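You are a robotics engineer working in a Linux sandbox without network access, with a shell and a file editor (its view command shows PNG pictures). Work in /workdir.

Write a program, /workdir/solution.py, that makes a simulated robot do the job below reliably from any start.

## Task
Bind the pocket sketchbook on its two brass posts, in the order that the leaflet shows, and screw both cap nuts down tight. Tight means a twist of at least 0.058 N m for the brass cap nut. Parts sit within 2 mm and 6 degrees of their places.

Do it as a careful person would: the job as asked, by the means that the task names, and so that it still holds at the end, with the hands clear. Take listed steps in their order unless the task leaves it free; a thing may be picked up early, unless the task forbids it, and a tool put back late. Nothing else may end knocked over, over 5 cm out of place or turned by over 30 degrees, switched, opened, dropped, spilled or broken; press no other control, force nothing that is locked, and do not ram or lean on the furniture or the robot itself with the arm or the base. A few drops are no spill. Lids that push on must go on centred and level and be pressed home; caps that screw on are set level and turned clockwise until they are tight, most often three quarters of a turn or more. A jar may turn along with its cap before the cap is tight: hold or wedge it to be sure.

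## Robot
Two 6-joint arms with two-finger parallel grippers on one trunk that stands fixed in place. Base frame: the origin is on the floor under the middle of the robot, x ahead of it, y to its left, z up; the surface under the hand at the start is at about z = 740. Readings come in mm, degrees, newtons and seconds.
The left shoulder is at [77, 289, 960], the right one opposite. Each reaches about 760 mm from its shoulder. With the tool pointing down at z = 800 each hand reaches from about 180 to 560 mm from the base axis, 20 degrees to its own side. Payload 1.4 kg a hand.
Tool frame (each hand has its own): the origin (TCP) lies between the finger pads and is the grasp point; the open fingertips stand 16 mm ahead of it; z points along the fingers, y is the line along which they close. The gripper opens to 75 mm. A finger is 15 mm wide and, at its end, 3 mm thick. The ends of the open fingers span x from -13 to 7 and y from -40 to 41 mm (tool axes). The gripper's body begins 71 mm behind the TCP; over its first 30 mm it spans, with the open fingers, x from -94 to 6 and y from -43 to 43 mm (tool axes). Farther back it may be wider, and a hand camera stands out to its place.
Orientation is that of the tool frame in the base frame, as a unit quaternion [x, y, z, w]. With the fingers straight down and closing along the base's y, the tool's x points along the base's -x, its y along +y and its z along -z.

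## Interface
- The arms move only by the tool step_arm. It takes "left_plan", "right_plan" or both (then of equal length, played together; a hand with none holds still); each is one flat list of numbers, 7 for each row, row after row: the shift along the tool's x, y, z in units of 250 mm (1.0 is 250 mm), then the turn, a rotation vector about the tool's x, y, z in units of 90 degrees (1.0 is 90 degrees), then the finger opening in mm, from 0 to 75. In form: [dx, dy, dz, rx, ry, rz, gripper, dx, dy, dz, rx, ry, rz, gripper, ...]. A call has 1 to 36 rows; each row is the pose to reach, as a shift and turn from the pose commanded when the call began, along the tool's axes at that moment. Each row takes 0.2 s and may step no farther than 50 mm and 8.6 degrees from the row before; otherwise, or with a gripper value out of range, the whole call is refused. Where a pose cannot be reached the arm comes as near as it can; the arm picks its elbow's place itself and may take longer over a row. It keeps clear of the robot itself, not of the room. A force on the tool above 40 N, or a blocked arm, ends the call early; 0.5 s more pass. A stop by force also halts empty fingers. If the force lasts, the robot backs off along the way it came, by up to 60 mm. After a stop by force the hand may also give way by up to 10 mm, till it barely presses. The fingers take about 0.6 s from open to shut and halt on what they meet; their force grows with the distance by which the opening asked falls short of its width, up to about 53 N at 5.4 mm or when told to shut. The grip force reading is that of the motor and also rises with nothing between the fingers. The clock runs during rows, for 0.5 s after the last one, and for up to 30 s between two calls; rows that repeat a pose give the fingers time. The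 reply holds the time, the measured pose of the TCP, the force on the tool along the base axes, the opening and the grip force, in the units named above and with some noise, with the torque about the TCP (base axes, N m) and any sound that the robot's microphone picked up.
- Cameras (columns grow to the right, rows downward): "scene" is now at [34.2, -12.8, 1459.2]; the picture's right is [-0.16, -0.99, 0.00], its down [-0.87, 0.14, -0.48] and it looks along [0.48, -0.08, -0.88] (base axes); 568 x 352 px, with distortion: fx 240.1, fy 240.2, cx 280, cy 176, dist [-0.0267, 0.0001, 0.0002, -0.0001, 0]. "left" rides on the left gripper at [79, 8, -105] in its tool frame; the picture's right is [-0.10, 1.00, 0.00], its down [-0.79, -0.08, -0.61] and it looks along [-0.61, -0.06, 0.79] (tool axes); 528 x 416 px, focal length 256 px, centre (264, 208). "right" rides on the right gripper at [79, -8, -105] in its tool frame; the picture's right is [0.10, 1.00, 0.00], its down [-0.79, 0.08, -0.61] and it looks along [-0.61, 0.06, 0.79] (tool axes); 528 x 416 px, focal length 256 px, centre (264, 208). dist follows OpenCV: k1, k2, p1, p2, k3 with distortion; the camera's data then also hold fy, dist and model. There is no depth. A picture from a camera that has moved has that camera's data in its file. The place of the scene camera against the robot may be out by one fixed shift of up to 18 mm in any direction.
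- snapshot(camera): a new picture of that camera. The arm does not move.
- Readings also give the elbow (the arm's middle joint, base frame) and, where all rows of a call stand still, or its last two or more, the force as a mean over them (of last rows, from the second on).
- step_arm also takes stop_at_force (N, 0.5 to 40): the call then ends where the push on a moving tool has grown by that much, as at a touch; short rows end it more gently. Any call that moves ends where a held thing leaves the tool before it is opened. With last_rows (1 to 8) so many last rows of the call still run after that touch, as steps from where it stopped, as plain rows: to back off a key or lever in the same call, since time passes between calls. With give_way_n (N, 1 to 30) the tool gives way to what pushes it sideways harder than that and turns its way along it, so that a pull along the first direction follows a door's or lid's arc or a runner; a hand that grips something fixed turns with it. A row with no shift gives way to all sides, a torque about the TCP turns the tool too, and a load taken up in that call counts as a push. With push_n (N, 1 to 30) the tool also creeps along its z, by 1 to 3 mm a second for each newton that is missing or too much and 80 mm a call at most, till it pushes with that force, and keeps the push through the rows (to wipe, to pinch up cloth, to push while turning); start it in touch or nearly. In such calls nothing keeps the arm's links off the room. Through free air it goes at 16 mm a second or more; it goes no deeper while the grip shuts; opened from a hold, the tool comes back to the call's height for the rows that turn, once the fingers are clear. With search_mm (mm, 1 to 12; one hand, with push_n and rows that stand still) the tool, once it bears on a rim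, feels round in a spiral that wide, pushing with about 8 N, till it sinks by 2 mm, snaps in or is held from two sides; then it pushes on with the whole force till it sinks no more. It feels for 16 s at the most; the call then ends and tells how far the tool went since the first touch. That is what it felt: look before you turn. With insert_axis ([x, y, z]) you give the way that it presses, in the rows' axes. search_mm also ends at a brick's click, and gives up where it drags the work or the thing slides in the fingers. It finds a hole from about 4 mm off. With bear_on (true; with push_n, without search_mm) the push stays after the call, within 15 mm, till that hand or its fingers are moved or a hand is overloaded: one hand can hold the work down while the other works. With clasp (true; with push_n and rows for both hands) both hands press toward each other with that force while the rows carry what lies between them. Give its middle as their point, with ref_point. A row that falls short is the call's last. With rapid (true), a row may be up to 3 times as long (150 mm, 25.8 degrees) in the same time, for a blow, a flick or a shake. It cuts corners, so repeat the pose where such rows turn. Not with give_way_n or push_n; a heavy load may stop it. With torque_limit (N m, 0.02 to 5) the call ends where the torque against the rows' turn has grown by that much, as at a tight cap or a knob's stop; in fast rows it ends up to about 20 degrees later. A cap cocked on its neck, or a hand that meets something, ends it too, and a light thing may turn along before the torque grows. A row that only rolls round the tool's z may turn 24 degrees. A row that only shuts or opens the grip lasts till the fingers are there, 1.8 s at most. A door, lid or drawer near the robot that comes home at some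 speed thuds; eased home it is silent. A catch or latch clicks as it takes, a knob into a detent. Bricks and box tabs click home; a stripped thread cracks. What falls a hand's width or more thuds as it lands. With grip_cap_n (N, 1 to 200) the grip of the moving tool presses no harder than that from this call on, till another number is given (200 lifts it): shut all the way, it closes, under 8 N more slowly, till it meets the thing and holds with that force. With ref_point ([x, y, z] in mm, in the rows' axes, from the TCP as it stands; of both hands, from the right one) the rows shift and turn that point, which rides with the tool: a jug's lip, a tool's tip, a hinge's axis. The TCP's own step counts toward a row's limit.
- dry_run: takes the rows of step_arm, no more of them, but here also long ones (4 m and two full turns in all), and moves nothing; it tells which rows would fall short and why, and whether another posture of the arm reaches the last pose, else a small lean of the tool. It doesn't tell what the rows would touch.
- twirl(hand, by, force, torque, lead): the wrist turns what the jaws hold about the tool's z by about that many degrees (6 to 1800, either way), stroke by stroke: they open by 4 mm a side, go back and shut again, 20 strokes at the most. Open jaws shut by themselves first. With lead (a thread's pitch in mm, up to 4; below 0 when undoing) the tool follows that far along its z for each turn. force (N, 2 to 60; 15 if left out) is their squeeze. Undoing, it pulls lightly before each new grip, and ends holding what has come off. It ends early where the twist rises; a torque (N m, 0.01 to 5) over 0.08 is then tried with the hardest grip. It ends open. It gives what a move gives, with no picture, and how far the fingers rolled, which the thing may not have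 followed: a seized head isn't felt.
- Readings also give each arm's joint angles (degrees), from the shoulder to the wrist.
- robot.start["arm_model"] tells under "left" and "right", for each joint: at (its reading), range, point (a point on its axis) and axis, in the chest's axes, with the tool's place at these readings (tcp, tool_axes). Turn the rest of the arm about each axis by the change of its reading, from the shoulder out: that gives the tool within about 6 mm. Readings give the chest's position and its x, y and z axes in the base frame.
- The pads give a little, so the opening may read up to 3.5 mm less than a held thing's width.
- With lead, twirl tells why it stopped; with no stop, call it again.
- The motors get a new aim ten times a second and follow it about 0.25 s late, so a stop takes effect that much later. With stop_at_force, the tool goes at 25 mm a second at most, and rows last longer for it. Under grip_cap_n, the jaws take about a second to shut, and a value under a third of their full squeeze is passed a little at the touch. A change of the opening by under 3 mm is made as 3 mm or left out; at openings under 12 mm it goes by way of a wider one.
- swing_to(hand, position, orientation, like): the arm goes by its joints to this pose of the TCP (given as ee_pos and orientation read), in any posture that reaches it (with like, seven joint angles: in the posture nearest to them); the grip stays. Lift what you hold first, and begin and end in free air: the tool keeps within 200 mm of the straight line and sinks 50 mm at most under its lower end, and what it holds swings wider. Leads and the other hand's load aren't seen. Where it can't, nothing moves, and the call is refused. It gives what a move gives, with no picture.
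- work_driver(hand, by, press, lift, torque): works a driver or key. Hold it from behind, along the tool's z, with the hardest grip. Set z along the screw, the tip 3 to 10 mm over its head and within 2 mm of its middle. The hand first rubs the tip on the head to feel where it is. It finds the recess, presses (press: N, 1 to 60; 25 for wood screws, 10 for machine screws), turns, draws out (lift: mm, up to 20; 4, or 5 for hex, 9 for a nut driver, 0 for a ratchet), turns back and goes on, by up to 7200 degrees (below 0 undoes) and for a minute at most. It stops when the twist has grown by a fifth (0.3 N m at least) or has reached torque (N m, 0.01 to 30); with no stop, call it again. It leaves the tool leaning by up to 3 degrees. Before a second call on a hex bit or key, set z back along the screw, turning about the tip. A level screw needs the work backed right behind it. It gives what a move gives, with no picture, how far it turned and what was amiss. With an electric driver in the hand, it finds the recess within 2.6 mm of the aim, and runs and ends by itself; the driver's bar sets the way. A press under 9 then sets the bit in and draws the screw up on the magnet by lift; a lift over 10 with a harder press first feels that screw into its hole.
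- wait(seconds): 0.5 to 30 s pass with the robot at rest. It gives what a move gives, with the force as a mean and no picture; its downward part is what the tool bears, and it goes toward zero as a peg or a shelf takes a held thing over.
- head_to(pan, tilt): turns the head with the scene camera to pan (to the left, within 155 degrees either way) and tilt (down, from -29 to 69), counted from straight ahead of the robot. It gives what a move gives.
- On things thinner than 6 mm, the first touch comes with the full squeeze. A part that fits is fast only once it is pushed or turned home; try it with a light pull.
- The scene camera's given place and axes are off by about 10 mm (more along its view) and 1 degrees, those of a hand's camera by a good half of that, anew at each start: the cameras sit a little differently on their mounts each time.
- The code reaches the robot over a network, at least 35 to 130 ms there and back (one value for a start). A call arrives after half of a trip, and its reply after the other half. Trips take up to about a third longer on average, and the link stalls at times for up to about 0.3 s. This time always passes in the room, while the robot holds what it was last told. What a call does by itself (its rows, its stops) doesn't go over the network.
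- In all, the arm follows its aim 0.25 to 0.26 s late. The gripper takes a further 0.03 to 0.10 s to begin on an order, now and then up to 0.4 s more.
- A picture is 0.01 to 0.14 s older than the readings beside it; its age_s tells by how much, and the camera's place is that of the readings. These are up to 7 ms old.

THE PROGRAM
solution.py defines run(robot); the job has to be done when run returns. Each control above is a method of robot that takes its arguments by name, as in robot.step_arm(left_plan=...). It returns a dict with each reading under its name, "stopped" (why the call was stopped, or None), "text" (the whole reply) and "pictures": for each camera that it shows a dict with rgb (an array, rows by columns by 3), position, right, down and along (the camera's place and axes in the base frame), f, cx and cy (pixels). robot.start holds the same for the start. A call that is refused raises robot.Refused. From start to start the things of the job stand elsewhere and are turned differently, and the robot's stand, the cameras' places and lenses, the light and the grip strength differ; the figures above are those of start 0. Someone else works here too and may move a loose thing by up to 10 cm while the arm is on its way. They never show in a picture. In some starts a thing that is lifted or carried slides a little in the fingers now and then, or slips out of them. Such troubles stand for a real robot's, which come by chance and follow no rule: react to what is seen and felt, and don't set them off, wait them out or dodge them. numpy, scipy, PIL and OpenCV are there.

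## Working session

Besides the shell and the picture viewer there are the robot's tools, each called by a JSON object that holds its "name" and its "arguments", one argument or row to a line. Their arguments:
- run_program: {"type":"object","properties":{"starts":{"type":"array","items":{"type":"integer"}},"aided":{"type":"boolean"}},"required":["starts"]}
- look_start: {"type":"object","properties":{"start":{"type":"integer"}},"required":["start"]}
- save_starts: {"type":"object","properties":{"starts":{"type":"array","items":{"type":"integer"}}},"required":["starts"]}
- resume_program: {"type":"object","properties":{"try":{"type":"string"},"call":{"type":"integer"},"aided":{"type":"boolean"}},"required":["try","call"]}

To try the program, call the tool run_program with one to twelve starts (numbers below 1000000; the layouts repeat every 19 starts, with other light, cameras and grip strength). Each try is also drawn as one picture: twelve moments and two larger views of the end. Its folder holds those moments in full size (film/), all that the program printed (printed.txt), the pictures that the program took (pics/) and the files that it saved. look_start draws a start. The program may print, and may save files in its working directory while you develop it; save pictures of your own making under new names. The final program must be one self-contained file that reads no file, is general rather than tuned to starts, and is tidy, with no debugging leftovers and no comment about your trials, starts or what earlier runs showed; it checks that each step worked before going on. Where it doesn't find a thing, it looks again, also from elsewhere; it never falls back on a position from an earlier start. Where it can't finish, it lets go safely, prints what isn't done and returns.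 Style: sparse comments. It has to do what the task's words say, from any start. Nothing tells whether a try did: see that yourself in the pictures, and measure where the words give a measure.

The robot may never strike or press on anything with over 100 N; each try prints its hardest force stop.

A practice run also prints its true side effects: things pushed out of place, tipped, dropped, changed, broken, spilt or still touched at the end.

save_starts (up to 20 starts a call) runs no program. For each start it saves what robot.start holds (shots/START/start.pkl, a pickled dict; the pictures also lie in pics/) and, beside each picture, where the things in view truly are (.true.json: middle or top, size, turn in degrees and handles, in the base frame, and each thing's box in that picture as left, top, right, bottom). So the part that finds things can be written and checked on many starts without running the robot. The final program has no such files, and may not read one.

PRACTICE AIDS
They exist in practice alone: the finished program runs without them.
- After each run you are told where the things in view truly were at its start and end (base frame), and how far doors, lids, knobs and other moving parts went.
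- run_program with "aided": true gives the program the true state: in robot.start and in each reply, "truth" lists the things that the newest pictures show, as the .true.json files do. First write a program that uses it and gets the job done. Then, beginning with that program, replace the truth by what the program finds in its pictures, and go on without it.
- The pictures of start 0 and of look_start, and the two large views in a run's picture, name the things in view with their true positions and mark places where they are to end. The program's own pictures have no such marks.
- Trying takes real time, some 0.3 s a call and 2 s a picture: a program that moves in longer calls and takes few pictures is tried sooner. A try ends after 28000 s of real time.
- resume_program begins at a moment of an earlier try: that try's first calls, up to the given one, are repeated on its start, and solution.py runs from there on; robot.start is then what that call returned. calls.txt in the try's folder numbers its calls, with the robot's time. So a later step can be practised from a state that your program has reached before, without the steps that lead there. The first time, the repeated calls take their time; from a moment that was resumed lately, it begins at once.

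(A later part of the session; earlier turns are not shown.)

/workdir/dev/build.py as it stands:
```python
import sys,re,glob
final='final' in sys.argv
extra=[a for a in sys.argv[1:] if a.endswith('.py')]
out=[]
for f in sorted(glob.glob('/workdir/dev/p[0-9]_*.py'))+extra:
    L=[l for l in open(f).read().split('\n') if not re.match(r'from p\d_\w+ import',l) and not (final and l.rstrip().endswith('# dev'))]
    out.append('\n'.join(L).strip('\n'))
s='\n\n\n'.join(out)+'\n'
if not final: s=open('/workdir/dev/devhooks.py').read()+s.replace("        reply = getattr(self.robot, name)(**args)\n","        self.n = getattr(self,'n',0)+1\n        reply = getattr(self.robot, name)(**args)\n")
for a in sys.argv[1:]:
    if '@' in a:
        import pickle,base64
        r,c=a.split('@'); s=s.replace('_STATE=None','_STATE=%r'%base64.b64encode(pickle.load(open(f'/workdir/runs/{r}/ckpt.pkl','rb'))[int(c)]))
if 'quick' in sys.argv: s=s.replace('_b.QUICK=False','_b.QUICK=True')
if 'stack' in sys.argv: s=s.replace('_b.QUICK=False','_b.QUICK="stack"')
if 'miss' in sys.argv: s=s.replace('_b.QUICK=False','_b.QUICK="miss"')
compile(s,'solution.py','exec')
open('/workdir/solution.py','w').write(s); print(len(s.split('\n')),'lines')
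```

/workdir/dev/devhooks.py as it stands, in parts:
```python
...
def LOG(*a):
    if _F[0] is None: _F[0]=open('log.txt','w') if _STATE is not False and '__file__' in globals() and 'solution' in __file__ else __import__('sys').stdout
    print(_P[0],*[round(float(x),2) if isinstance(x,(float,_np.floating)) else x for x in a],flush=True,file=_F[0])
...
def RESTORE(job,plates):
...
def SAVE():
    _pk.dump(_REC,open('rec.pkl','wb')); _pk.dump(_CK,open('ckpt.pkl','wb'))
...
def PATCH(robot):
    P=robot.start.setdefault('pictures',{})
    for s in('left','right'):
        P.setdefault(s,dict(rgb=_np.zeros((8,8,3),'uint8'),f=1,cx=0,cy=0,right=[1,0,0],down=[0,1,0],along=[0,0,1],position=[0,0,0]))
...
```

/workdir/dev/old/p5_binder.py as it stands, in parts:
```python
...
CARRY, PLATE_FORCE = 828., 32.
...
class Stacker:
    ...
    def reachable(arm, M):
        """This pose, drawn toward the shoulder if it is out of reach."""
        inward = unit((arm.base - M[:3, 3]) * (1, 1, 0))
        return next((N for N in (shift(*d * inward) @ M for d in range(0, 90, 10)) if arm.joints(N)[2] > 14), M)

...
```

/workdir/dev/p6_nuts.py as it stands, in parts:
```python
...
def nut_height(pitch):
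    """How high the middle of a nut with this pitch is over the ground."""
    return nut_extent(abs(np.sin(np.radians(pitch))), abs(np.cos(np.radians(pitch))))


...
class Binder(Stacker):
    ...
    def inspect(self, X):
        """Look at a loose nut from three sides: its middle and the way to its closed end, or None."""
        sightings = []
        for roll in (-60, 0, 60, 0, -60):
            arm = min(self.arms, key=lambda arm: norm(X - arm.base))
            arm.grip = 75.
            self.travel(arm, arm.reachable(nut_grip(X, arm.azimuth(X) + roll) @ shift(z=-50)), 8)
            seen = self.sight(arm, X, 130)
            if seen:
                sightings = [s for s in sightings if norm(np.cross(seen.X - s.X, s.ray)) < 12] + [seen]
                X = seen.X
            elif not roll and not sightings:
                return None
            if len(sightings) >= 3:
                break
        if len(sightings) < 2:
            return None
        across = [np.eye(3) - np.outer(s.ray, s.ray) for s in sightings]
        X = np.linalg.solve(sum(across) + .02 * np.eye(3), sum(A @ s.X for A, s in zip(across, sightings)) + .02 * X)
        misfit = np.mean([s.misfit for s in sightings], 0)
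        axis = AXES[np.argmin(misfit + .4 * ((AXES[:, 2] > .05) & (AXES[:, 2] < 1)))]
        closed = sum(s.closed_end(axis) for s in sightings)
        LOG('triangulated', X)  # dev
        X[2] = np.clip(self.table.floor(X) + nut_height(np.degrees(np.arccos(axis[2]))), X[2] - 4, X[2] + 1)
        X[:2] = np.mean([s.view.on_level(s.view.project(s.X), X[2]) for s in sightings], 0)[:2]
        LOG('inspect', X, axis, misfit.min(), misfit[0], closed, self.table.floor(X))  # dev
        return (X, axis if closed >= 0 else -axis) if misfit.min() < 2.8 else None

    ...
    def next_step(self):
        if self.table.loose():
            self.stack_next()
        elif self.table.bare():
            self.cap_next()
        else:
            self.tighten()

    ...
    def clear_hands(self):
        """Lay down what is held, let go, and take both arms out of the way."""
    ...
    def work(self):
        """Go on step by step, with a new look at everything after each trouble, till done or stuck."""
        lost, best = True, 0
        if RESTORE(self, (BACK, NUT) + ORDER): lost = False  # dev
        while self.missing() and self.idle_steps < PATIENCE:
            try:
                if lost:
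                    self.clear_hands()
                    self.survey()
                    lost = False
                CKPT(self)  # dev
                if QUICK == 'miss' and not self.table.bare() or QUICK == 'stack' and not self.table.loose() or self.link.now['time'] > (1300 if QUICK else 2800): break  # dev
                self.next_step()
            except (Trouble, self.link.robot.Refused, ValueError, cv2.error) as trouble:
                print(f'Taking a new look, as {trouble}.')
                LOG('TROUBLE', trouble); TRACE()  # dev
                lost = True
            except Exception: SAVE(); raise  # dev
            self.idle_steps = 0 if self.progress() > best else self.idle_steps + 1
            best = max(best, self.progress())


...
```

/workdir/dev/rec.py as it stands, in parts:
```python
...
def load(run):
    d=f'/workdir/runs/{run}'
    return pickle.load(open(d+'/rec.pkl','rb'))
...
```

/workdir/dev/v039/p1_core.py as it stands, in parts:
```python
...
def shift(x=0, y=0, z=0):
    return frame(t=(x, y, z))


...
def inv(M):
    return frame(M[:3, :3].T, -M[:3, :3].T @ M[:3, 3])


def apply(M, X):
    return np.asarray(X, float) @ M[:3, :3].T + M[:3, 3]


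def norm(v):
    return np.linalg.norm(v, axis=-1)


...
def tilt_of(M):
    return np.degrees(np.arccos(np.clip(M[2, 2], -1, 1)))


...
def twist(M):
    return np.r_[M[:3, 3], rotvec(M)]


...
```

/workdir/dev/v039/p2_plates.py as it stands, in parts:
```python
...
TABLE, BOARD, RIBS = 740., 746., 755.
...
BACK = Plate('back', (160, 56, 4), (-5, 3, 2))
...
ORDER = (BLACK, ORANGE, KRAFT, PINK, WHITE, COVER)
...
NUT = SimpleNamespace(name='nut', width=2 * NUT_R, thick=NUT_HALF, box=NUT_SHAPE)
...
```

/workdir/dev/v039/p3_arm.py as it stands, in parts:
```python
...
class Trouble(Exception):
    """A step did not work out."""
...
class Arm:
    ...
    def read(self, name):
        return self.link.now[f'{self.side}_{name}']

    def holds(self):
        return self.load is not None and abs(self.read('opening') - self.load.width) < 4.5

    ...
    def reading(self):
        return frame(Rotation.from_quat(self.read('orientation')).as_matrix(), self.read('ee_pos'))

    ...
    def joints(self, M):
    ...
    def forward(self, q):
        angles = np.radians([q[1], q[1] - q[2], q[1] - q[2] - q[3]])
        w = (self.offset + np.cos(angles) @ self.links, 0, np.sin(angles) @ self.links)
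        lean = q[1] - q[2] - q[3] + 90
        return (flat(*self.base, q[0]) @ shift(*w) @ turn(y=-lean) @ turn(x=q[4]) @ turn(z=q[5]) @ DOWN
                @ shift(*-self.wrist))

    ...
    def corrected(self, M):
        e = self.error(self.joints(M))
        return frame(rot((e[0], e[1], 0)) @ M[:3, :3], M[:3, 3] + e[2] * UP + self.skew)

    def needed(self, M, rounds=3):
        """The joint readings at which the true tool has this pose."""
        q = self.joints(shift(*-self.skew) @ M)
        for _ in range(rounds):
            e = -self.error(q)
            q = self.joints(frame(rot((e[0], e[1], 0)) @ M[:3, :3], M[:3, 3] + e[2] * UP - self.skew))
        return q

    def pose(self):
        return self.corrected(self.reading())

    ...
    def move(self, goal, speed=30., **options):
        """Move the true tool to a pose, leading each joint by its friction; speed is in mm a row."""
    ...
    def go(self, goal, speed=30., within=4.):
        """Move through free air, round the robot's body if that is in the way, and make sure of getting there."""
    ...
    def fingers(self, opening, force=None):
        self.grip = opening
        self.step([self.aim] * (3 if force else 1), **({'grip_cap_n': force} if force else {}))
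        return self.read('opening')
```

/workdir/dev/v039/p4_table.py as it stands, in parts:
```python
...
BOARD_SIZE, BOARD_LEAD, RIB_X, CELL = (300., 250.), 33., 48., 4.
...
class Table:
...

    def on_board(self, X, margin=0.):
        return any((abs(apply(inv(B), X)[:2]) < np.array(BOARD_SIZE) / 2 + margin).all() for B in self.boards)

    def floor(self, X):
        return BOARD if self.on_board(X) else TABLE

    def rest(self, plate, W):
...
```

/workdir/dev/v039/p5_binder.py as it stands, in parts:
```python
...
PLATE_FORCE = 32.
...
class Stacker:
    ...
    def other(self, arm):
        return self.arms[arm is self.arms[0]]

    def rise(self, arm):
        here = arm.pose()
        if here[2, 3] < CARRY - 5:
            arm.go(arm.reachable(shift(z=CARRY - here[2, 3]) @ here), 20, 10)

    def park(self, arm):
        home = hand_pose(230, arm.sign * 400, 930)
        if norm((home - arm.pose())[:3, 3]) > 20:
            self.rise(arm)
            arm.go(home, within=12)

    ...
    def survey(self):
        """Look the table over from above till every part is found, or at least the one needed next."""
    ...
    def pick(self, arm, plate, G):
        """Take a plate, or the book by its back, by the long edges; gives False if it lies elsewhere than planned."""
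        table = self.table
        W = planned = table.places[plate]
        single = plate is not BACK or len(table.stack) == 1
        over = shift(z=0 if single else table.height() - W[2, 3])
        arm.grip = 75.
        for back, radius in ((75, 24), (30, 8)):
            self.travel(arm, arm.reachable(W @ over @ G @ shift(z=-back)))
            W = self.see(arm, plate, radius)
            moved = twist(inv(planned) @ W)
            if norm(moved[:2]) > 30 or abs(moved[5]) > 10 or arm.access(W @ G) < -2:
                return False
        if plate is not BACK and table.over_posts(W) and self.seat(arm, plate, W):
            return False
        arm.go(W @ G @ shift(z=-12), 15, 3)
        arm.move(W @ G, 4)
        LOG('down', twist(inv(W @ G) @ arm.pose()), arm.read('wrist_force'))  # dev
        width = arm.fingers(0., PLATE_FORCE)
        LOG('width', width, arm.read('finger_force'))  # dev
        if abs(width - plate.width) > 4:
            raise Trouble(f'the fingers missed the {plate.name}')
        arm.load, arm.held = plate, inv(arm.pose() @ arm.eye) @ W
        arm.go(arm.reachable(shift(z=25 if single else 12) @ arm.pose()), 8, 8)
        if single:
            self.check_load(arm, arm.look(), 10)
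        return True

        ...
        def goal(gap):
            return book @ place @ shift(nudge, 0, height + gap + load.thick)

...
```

View /workdir/tmp/a.png

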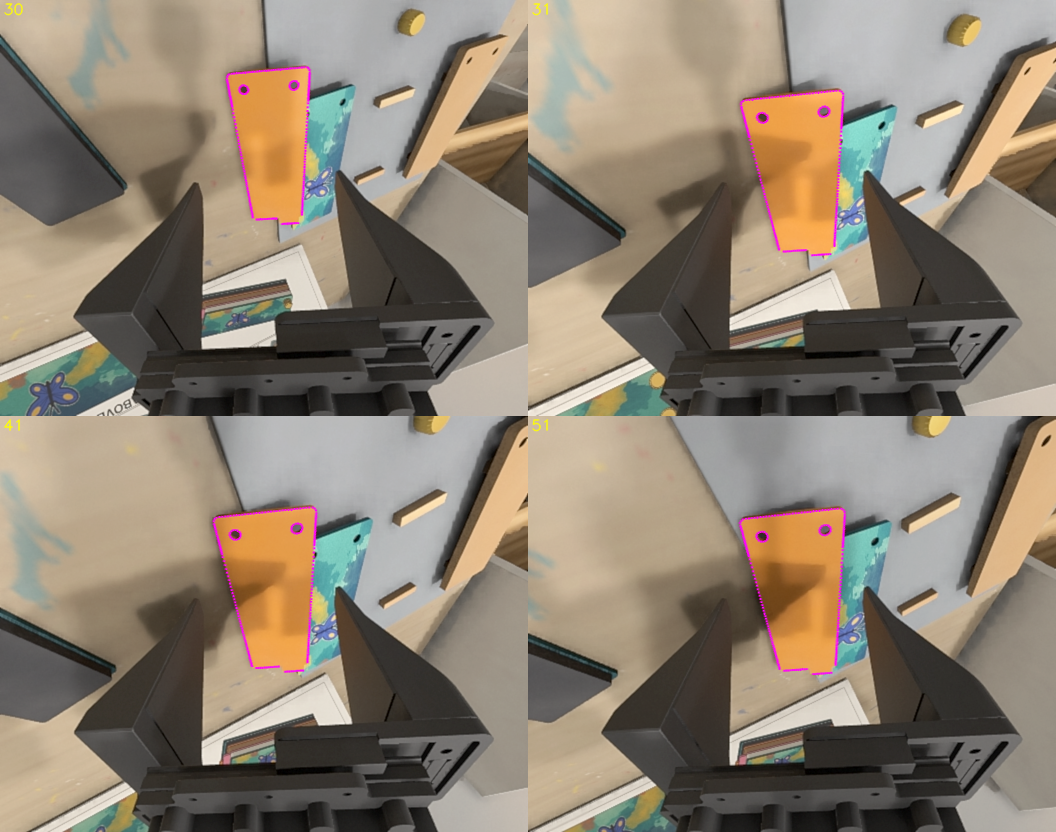

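```bash
cd /workdir; cat > dev/t_touch.py <<'E'
import sys,re,glob
for f in sorted(sum((glob.glob(f'/workdir/runs/{r}_*/log.txt') for r in sys.argv[1:]),[])):
    row=[]
    for l in open(f):
        l=l.strip()
        if 'triangulated' in l: row=[f.split('/')[3][4:], 'tri', l.split('triangulated')[1].strip()]; n=0
        elif ' inspect ' in l: row+=['z',re.search(r'inspect \[.*?([\d.]+) *\] \[(.*?)\]',l)[1],'up',re.search(r'inspect \[.*?\] \[(.*?)\]',l)[1].split()[2],'floor',l.split()[-1]]
        elif 'in tool' in l and 'post' not in l: n+=1
        elif ' touch ' in l: row+=['n',n,'touch',l.split('touch')[1]]
        elif ' width ' in l and row: print(*row,'w',l.split()[-1]); row=[]
E
python3 dev/t_touch.py 039 040
```

```text
start41 tri [ 248.59 -251.45  754.18] z 752. up 1. floor 746.0 n 3 touch  0.57 10.55 [-0.1, -0.7, 7.3] w 15.0
start41 tri [224.92 164.34 752.7 ] z 752. up 1. floor 746.0 n 3 touch  1.85 11.75 [-1.1, -1.0, 5.8] w 14.7
start43 tri [ 266.94 -250.81  752.32] z 752. up 1. floor 746.0 n 3 touch  0.63 10.61 [-1.8, 0.7, 5.4] w 14.9
start43 tri [290.71 366.79 754.62] z 752. up 1. floor 746.0 n 3 touch  2.47 10.72 [-1.1, -0.5, 4.7] w 14.9
start46 tri [406.47 246.51 755.96] z 752. up 1. floor 746.0 n 3 touch  -0.28 10.61 [-0.5, 1.1, 2.6] w 14.6
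start46 tri [ 529.96 -520.2   744.57] z 745.57 up 1. floor 740.0 n 3 touch  -0.26 7.9 [-0.5, 0.9, 2.0] w 14.6
start47 tri [279.77 202.   746.26] z 746. up 1. floor 740.0 n 3 touch  2.08 11.05 [1.1, 0.1, 4.6] w 14.8
start47 tri [ 304.49 -382.67  745.  ] z 746. up 1. floor 740.0 n 3 touch  1.66 11.09 [-1.7, 0.3, 2.2] w 14.4
start48 tri [223.42 266.77 743.9 ] z 744.9 up 0.87 floor 740.0 n 3 touch  1.68 18.94 [2.4, -0.3, 10.7] w 14.7
start48 tri [339.12 125.26 744.12] z 745.12 up 1. floor 740.0 n 3 touch  0.57 11.45 [-1.0, 1.8, 3.0] w 14.6
start48 tri [ 258.83 -349.67  738.83] z 739.83 up 0.98 floor 746.0 n 4 touch  -2.43 22.03 [0.4, 0.5, 12.9] w 14.6
start49 tri [325.06 331.9  753.86] z 752. up 1. floor 746.0 n 3 touch  0.0 10.89 [-1.7, -0.3, 3.3] w 14.6
start49 tri [ 504.8  -474.    745.99] z 746. up 1. floor 740.0 n 4 touch  -0.35 10.72 [-2.5, 0.6, 1.4] w 14.6
start50 tri [396.2  215.23 748.67] z 749.67 up 1. floor 746.0 n 4 touch  2.01 13.64 [-1.1, 1.1, 5.0] w 14.8
start50 tri [ 527.04 -179.48  739.5 ] z 740.5 up 1. floor 740.0 n 4 touch  0.36 16.45 [1.5, 2.1, 6.1] w 14.8
start51 tri [405.76 165.94 750.92] z 751.92 up 1. floor 746.0 n 3 touch  1.31 11.61 [0.3, 0.1, 3.8] w 14.8
start51 tri [ 579.37 -472.5   751.28] z 747.28 up 1. floor 740.0 n 3 touch  0.64 9.96 [-4.1, 1.8, 0.3] w 14.8
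start52 tri [ 351.47 -127.71  744.46] z 745.46 up 1. floor 740.0 n 3 touch  -0.34 11.23 [-1.1, -0.4, 2.6] w 14.8
start52 tri [300.88 271.54 752.58] z 752. up 1. floor 746.0 n 3 touch  2.02 11.53 [-0.8, 1.2, 2.8] w 14.8
start53 tri [426.37 307.93 750.38] z 751.38 up 1. floor 746.0 n 3 touch  0.74 12.28 [0.0, 0.3, 4.4] w 14.6
start53 tri [ 558.63 -236.53  744.37] z 745.37 up 1. floor 740.0 n 3 touch  0.79 10.17 [-0.7, -0.7, 2.6] w 14.6
start57 tri [ 375.75 -225.36  750.91] z 751.91 up 1. floor 746.0 n 3 touch  2.17 9.61 [-0.1, -0.5, 2.0] w 14.8
start57 tri [298.25 164.32 747.7 ] z 747.5 up 0. floor 740.0 n 3 touch  1.03 10.02 [0.4, -0.8, 3.0] w 14.8
start57 tri [338.71  92.   745.3 ] z 746. up 1. floor 740.0 n 3 touch  0.62 11.13 [0.6, 0.0, 3.1] w 14.8
start63 tri [396.2  345.83 754.42] z 752. up 1. floor 746.0 n 3 touch  0.48 10.7 [-0.9, 0.3, 2.3] w 14.5
start63 tri [ 410.1  -164.57  744.11] z 745.11 up 0.87 floor 740.0 n 4 touch  0.29 14.16 [-0.2, 0.8, 4.7] w 15.0
start63 tri [ 386.1  -211.74  748.25] z 749.25 up 1. floor 746.0 n 3 touch  -0.26 9.87 [-0.6, 1.0, 2.3] w 14.7
start76 tri [297.73 164.18 749.29] z 747.5 up 0. floor 740.0 n 4 touch  -1.19 13.48 [-1.6, -2.4, 3.2] w 14.8
start76 tri [311.29 -84.04 747.44] z 746. up 1. floor 740.0 n 3 touch  1.06 10.72 [0.4, 0.3, 2.7] w 14.8
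start76 tri [ 371.82 -226.55  752.17] z 752. up 1. floor 746.0 n 3 touch  0.24 9.92 [0.0, 0.0, 1.6] w 14.9
start77 tri [ 395.61 -251.44  745.01] z 746. up 1. floor 740.0 n 4 touch  1.38 10.35 [0.3, 0.1, 1.6] w 14.8
start77 tri [294.45 156.54 746.97] z 746. up 1. floor 740.0 n 3 touch  2.63 11.73 [-0.1, 0.6, 6.1] w 14.8
start78 tri [332.38 231.94 757.03] z 753.03 up 1. floor 746.0 n 3 touch  0.33 10.48 [0.0, 0.2, 3.0] w 14.8
start78 tri [ 353.04 -374.53  752.29] z 752. up 1. floor 746.0 n 3 touch  1.42 12.27 [-0.3, 0.2, 3.7] w 14.8
start80 tri [308.47 158.99 750.5 ] z 751.5 up 1. floor 746.0 n 3 touch  1.08 11.02 [2.0, -0.8, 4.1] w 15.0
start80 tri [ 314.56 -367.02  748.56] z 749.56 up 1. floor 746.0 n 3 touch  0.69 12.62 [0.4, 0.8, 4.5] w 14.8
start82 tri [ 400.29 -169.61  746.36] z 747.36 up 0.87 floor 740.0 n 4 touch  0.82 13.71 [-1.3, 0.6, 4.6] w 15.0
start82 tri [ 385.33 -212.05  748.46] z 749.46 up 1. floor 746.0 n 3 touch  0.53 11.62 [-1.8, 0.9, 3.4] w 14.6
start82 tri [396.32 345.92 755.6 ] z 752. up 1. floor 746.0 n 3 touch  0.09 10.58 [-1.7, -0.1, 1.8] w 14.6
start83 tri [310.68 207.37 752.02] z 752. up 1. floor 746.0 n 3 touch  0.58 11.1 [-0.3, 0.1, 3.9] w 14.8
start83 tri [ 334.06 -331.69  747.39] z 748.39 up 1. floor 746.0 n 4 touch  2.62 14.3 [-0.7, 1.2, 5.7] w 14.8
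start84 tri [405.83 245.72 755.68] z 752. up 1. floor 746.0 n 3 touch  -0.17 10.82 [0.1, 1.0, 2.5] w 14.7
start84 tri [ 534.16 -479.46  745.66] z 746. up 1. floor 740.0 n 3 touch  -0.43 8.31 [1.1, -0.2, 0.5] w 15.0
start86 tri [223.74 266.91 743.3 ] z 744.3 up 0.87 floor 740.0 n 4 touch  3.61 19.79 [0.6, 1.6, 11.8] w 14.6
start86 tri [338.54 123.54 743.13] z 744.13 up 1. floor 740.0 n 4 touch  1.77 12.73 [2.5, 1.0, 5.1] w 14.6
start86 tri [ 313.21 -369.49  743.38] z 744.38 up 1. floor 746.0 n 4 touch  5.25 17.94 [1.9, 0.8, 6.8] w 0.0
start86 tri [ 303.31 -370.03  747.09] z 748.09 up 1. floor 746.0 n 3 touch  1.6 14.37 [-0.5, 0.7, 5.4] w 14.9
start89 tri [405.65 164.7  749.51] z 750.51 up 1. floor 746.0 n 3 touch  0.79 11.73 [0.2, -1.1, 3.3] w 15.0
start89 tri [ 578.27 -472.96  751.86] z 747.86 up 1. floor 740.0 n 3 touch  -0.22 9.71 [-3.8, 1.0, 0.6] w 15.0
start92 tri [392.08 136.15 754.74] z 752. up 1. floor 746.0 n 3 touch  2.12 12.74 [2.4, -1.1, 4.4] w 14.8
start92 tri [ 531.87 -246.48  743.93] z 744.93 up 1. floor 740.0 n 3 touch  -0.53 10.87 [-3.4, -1.0, 2.0] w 14.7
start93 tri [321.02  82.   754.61] z 752. up 1. floor 746.0 n 3 touch  1.19 11.03 [2.3, -0.2, 2.8] w 14.8
start93 tri [ 326.17 -306.56  752.79] z 752. up 1. floor 746.0 n 3 touch  1.6 10.34 [-1.0, -0.1, 2.1] w 14.8
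start94 tri [301.19 267.28 750.39] z 751.39 up 1. floor 746.0 n 3 touch  0.8 11.62 [-0.3, 0.9, 4.1] w 15.0
start94 tri [ 358.19 -354.43  750.83] z 751.83 up 1. floor 746.0 n 3 touch  1.36 10.17 [0.5, 0.8, 2.9] w 14.6
```

```bash
cd /workdir; grep -H "HALT.*left the tool" runs/03[3-9]*/log.txt runs/04*/log.txt | sed -E 's/runs\/(.*)\/log.txt:(p[0-9]+ c[0-9]+).*row ([0-9]+) \((left|right).*one/\1 \2 row \3 \4/' | awk '{print}' | cut -c1-100; grep -H -A1 "TROUBLE.*slipped" runs/03[3-9]*/log.txt runs/04*/log.txt | cut -c1-200
```

```text
033_start12 p39 c120 row 11 left [53.3 74.9] [10.1 74.9]
033_start8 p70 c202 row 6 right [75.  53.4] [75.  34.5]
033_start9 p34 c99 row 6 left [53.4 75. ] [11.8 75. ]
033_start9 p103 c290 row 5 left [55.2 75. ] [14. 75.]
034_start12 p48 c155 row 8 right [74.9 53.3] [74.9  3.2]
034_start6 p22 c71 row 5 right [75.1 53.2] [75.1  0. ]
034_start6 p61 c187 row 7 right [75.1 52.9] [75.1 11.9]
035_start16 p12 c34 row 19 right [75.  54.9] [75.   0.7]
035_start16 p45 c137 row 8 left [53.2 75. ] [24. 75.]
037_start38 p17 c49 row 7 left [54.8 75.2] [ 0.8 75.2]
039_start43 p66 c183 row 6 right [74.9 53.5] [74.9  4. ]
039_start50 p40 c130 row 5 left [53.2 74.9] [23.9 74.9]
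039_start50 p60 c191 row 5 right [74.9 53.2] [74.9 26.2]
039_start52 p64 c192 row 6 left [53.3 74.9] [28.4 74.9]
039_start53 p58 c171 row 8 right [75.  53.2] [75. 14.]
039_start57 p30 c98 row 6 left [52.9 75.1] [ 0.  75.1]
040_start78 p21 c58 row 8 left [53.3 74.9] [14.4 74.9]
040_start78 p73 c206 row 7 right [74.9 53.3] [74.9  5.4]
040_start78 p104 c287 row 8 right [74.9 53.3] [74.9 18.7]
040_start78 p119 c334 row 8 right [74.9 53.3] [74.9 19.4]
040_start78 p129 c362 row 8 right [74.9 53.3] [74.9 28.4]
040_start82 p16 c45 row 8 left [55.1 75. ] [ 0. 75.]
040_start82 p26 c74 row 9 left [55.1 75. ] [ 0. 75.]
```

```bash
cd /workdir; cat dev/ed.py; python3 - <<'E'
s=open('dev/p6_nuts.py').read()
old="""        X[2] = np.clip(self.table.floor(X) + nut_height(np.degrees(np.arccos(axis[2]))), X[2] - 4, X[2] + 1)
"""
new="""        height = nut_height(np.degrees(np.arccos(axis[2])))
        X[2] = max(np.clip(self.table.floor(X) + height, X[2] - 4, X[2] + 1), self.table.floor(X, -15) + height)
"""
assert old in s
open('dev/p6_nuts.py','w').write(s.replace(old,new))
s=open('dev/p4_table.py').read()
old="""    def on_board(self, X, margin=0.):
        return any((abs(apply(inv(B), X)[:2]) < np.array(BOARD_SIZE) / 2 + margin).all() for B in self.boards)

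    def floor(self, X):
        return BOARD if self.on_board(X) else TABLE
"""
new="""    def floor(self, X, margin=0.):
        on_board = any((abs(apply(inv(B), X)[:2]) < np.array(BOARD_SIZE) / 2 + margin).all() for B in self.boards)
        return BOARD if on_board else TABLE
"""
assert old in s
open('dev/p4_table.py','w').write(s.replace(old,new))
s=open('dev/p5_binder.py').read()
old="""        width = arm.fingers(0., PLATE_FORCE)
        LOG('width', width, arm.read('finger_force'))  # dev
"""
new="""        for gap in (10, 4):
            if (arm.pose() - W @ G)[2, 3] > 2.5:
                arm.fingers(plate.width + gap)
                arm.move(W @ G, 4)
                LOG('down', gap, twist(inv(W @ G) @ arm.pose()), arm.read('wrist_force'), arm.read('opening'), tilt_of(W))  # dev
        width = arm.fingers(0., PLATE_FORCE)
        LOG('width', width, arm.read('finger_force'))  # dev
"""
assert old in s
open('dev/p5_binder.py','w').write(s.replace(old,new))
E
grep -n on_board dev/p*.py; cat runs/04*/log.txt runs/039*/log.txt | grep -E " down \[" | sed -E 's/.*down \[ *([-0-9.]+) +([-0-9.]+) +([-0-9.]+).*/\3/' | sort -n | awk '{a[NR]=$1} END{print NR; for(i=1;i<=20;i++) printf "%s ", a[i]; print ""; print a[int(NR/2)], a[NR]}'
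cat > dev/x_pick.py <<'E'
def run(robot):
    PATCH(robot); b=Binder(robot); RESTORE(b,(BACK,NUT)+ORDER)
    try:
        for _ in range(3):
            n=len(b.table.stack)
            try: b.next_step()
            except Trouble as t:
                LOG('TROUBLE',t); print(t); b.clear_hands(); b.survey()
            if len(b.table.stack)>n: break
    finally: SAVE()
E
python3 dev/build.py dev/x_pick.py 040_start78@80
```

```text
class Ed:
    def __init__(s,f): s.f='/workdir/dev/'+f; s.s=open(s.f).read()
    def sub(s,a,b):
        assert s.s.count(a)==1,(s.f,a,s.s.count(a)); s.s=s.s.replace(a,b); return s
    def between(s,a,b,new):
        assert s.s.count(a)==1,(s.f,a,s.s.count(a))
        i=s.s.index(a); j=s.s.index(b,i) if b else len(s.s); s.s=s.s[:i]+new+s.s[j:]; return s
    def save(s): open(s.f,'w').write(s.s)
dev/p4_table.py:55:        on_board = any((abs(apply(inv(B), X)[:2]) < np.array(BOARD_SIZE) / 2 + margin).all() for B in self.boards)
dev/p4_table.py:56:        return BOARD if on_board else TABLE
239
-7.36 -6.94 -3.56 -3.23 -3.06 -2.95 -2.93 -2.87 -2.87 -2.83 -2.81 -2.79 -2.72 -2.68 -2.66 -2.65 -2.57 -2.57 -2.54 -2.44 
-0.89 3.04
2011 lines
```

{"name": "resume_program", "arguments": {
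  "try": "040_start78",
  "call": 80
}}

```text
start 78: the program ran to its end; ended at 231 s after 29 calls; force stops 0; side effects: none; picture: runs/041_start78/film.png
truly, at the start (base frame, mm): sketchbook back middle [397.0, 15.0, 762.0], turned 14.0 degrees; black page block middle [481.0, -365.0, 759.0], turned 0.0 degrees; orange divider middle [481.0, 310.0, 756.0], turned 9.0 degrees; kraft page block middle [462.0, 393.0, 759.0], turned 9.0 degrees; pink divider middle [486.0, -280.0, 756.0], turned 0.0 degrees; white page block middle [484.0, -195.0, 759.0], turned 180.0 degrees; painted cover middle [491.0, 226.0, 757.0], turned 9.0 degrees; brass cap nut middle [370.0, 283.0, 752.0], turned 169.0 degrees; brass cap nut middle [352.0, -369.0, 752.0], turned -145.0 degrees; pages board middle [452.0, -280.0, 747.0], turned -90.0 degrees; cover board middle [448.0, 305.0, 747.0], turned -81.0 degrees
truly, at the end (base frame, mm): sketchbook back middle [396.0, 15.0, 762.0], turned 14.0 degrees; black page block middle [395.0, 14.0, 748.0], turned 14.0 degrees; orange divider middle [399.0, 15.0, 753.0], turned 13.0 degrees; kraft page block middle [462.0, 393.0, 759.0], turned 9.0 degrees; pink divider middle [486.0, -280.0, 756.0], turned 0.0 degrees; white page block middle [483.0, -195.0, 759.0], turned 180.0 degrees; painted cover middle [490.0, 226.0, 757.0], turned 9.0 degrees; brass cap nut middle [352.0, -369.0, 752.0], turned -145.0 degrees; pages board middle [452.0, -280.0, 747.0], turned -90.0 degrees; cover board middle [448.0, 305.0, 747.0], turned -81.0 degrees; binding leaflet middle [743.0, 38.0, 873.0], turned -88.0 degrees
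```

```bash
cd /workdir; grep -v level runs/041_start78/log.txt | cut -c1-200 | head -30
```

```text
p0 c82 see orange divider 0.98 1.1 [-3.99  4.26 -0.17  0.56  0.58 -0.82]
p1 c84 see orange divider 1.0 1.14 [ 0.76  1.31 -0.93 -0.11  0.09  0.21]
p1 c84 down [-0.9  -0.41 -7.06  0.44 -0.14  0.49] [0.3, -3.3, 3.3]
p1 c84 down 10 [-1.03 -0.38 -4.43  0.42  0.02  0.29] [-2.1, -0.8, 3.6] 64.1 25.68
p1 c84 down 4 [-1.78 -1.47 -3.41  0.64 -0.25 -0.03] [1.8, -1.9, 3.0] 58.0 25.68
p1 c84 width 52.9 28.3
p2 c93 held 0.99 [ 0.1  -1.45 -0.28 -0.86  0.15  0.42]
p3 c96 book 0.95 0.99 0.9 1 [-2.41 -1.96  2.11 -0.39 -0.77  0.66]
p4 c98 book 0.95 1.0 0.88 1 [-0.58 -0.79 -0.14 -0.46 -0.19 -0.23]
p5 c100 track 0.97 70 [-0.05 -0.85 -0.09 -0.08] E [ 0.06  0.6   4.7  -0.11 -0.19  0.11] [-0.8, -0.5, 0.3]
p6 c102 track 1.0 72 [-0.08  0.09 -0.01 -0.04] E [ 1.02 -0.03  5.01 -0.07 -0.18  0.06] [-0.4, -0.5, 0.2]
p7 c104 track 0.98 58 [-0.08 -0.17  0.19 -0.05] E [-0.29  0.67 -6.01 -0.06 -0.19  0.05] [0.9, -0.1, 0.4]
p7 c104 sway orange divider -13.0 [1.11 0.64 1.09] [-0.4, 0.0, 0.0]
p7 c104 release -2.22 -30.0 [-0.81  0.07  2.16] [-1.1, 0.5, 1.0]
p8 c109 see orange divider 1.0 0.93 [-0.41  0.93  0.21  0.38  0.41 -0.28]
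p8 c109 book 0.9 1.0 0.76 1 [ 0.11 -0.16 -0.06  1.19  0.33  0.06]
p8 c109 posts? 0.9 [1.8  1.91]
p8 c109 seat orange divider 0 -0.06 [ 1.1   0.56 -0.  ]
```

```bash
cd /workdir; sed -i 's/if (arm.pose() - W @ G)\[2, 3\] > 2.5:/if (arm.pose() - W @ G)[2, 3] > 3:/' dev/p5_binder.py; cat > dev/x_drop.py <<'E'
_travel = Stacker.travel
_dropped = set()
def _drop_travel(self, arm, goal, within=4.):
    if not hasattr(self, '_rng'):
        self._rng = np.random.default_rng(int(abs(self.link.robot.start['left_ee_pos'][0]) * 10) + SEED)
    if arm.load is not None and arm.holds() and arm.load.name not in _dropped and norm((goal - arm.pose())[:2, 3]) > 60 and (arm.load is NUT) == NUTS:
        _dropped.add(arm.load.name)
        if norm((goal - self.other(arm).pose())[:2, 3]) < 330: self.park(self.other(arm))
        self.rise(arm)
        g = arm.reachable(shift(z=max(CARRY - goal[2, 3], 0)) @ goal)
        t = self._rng.uniform(.1, 1)
        q = (1 - t) * arm.joints(arm.reading()) + t * arm.needed(g)
        M = arm.forward(q); M[2, 3] = max(M[2, 3], CARRY)
        arm.go(arm.corrected(M), within=10)
        LOG('DROP', arm.load.name, t, (arm.pose() @ arm.eye @ arm.held)[:3, 3])
        arm.fingers(arm.load.width + 4); arm.fingers(0.)
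        raise Trouble('DROPPED ' + arm.load.name)
    _travel(self, arm, goal, within)
Stacker.travel = _drop_travel
SEED, NUTS = 0, False
E
sed -i "s/self.link.now\['time'\] > (1300 if QUICK else 2800)/self.link.now['time'] > (1700 if QUICK else 2800)/" dev/p6_nuts.py
python3 dev/build.py stack dev/x_drop.py
```

```text
2021 lines
```

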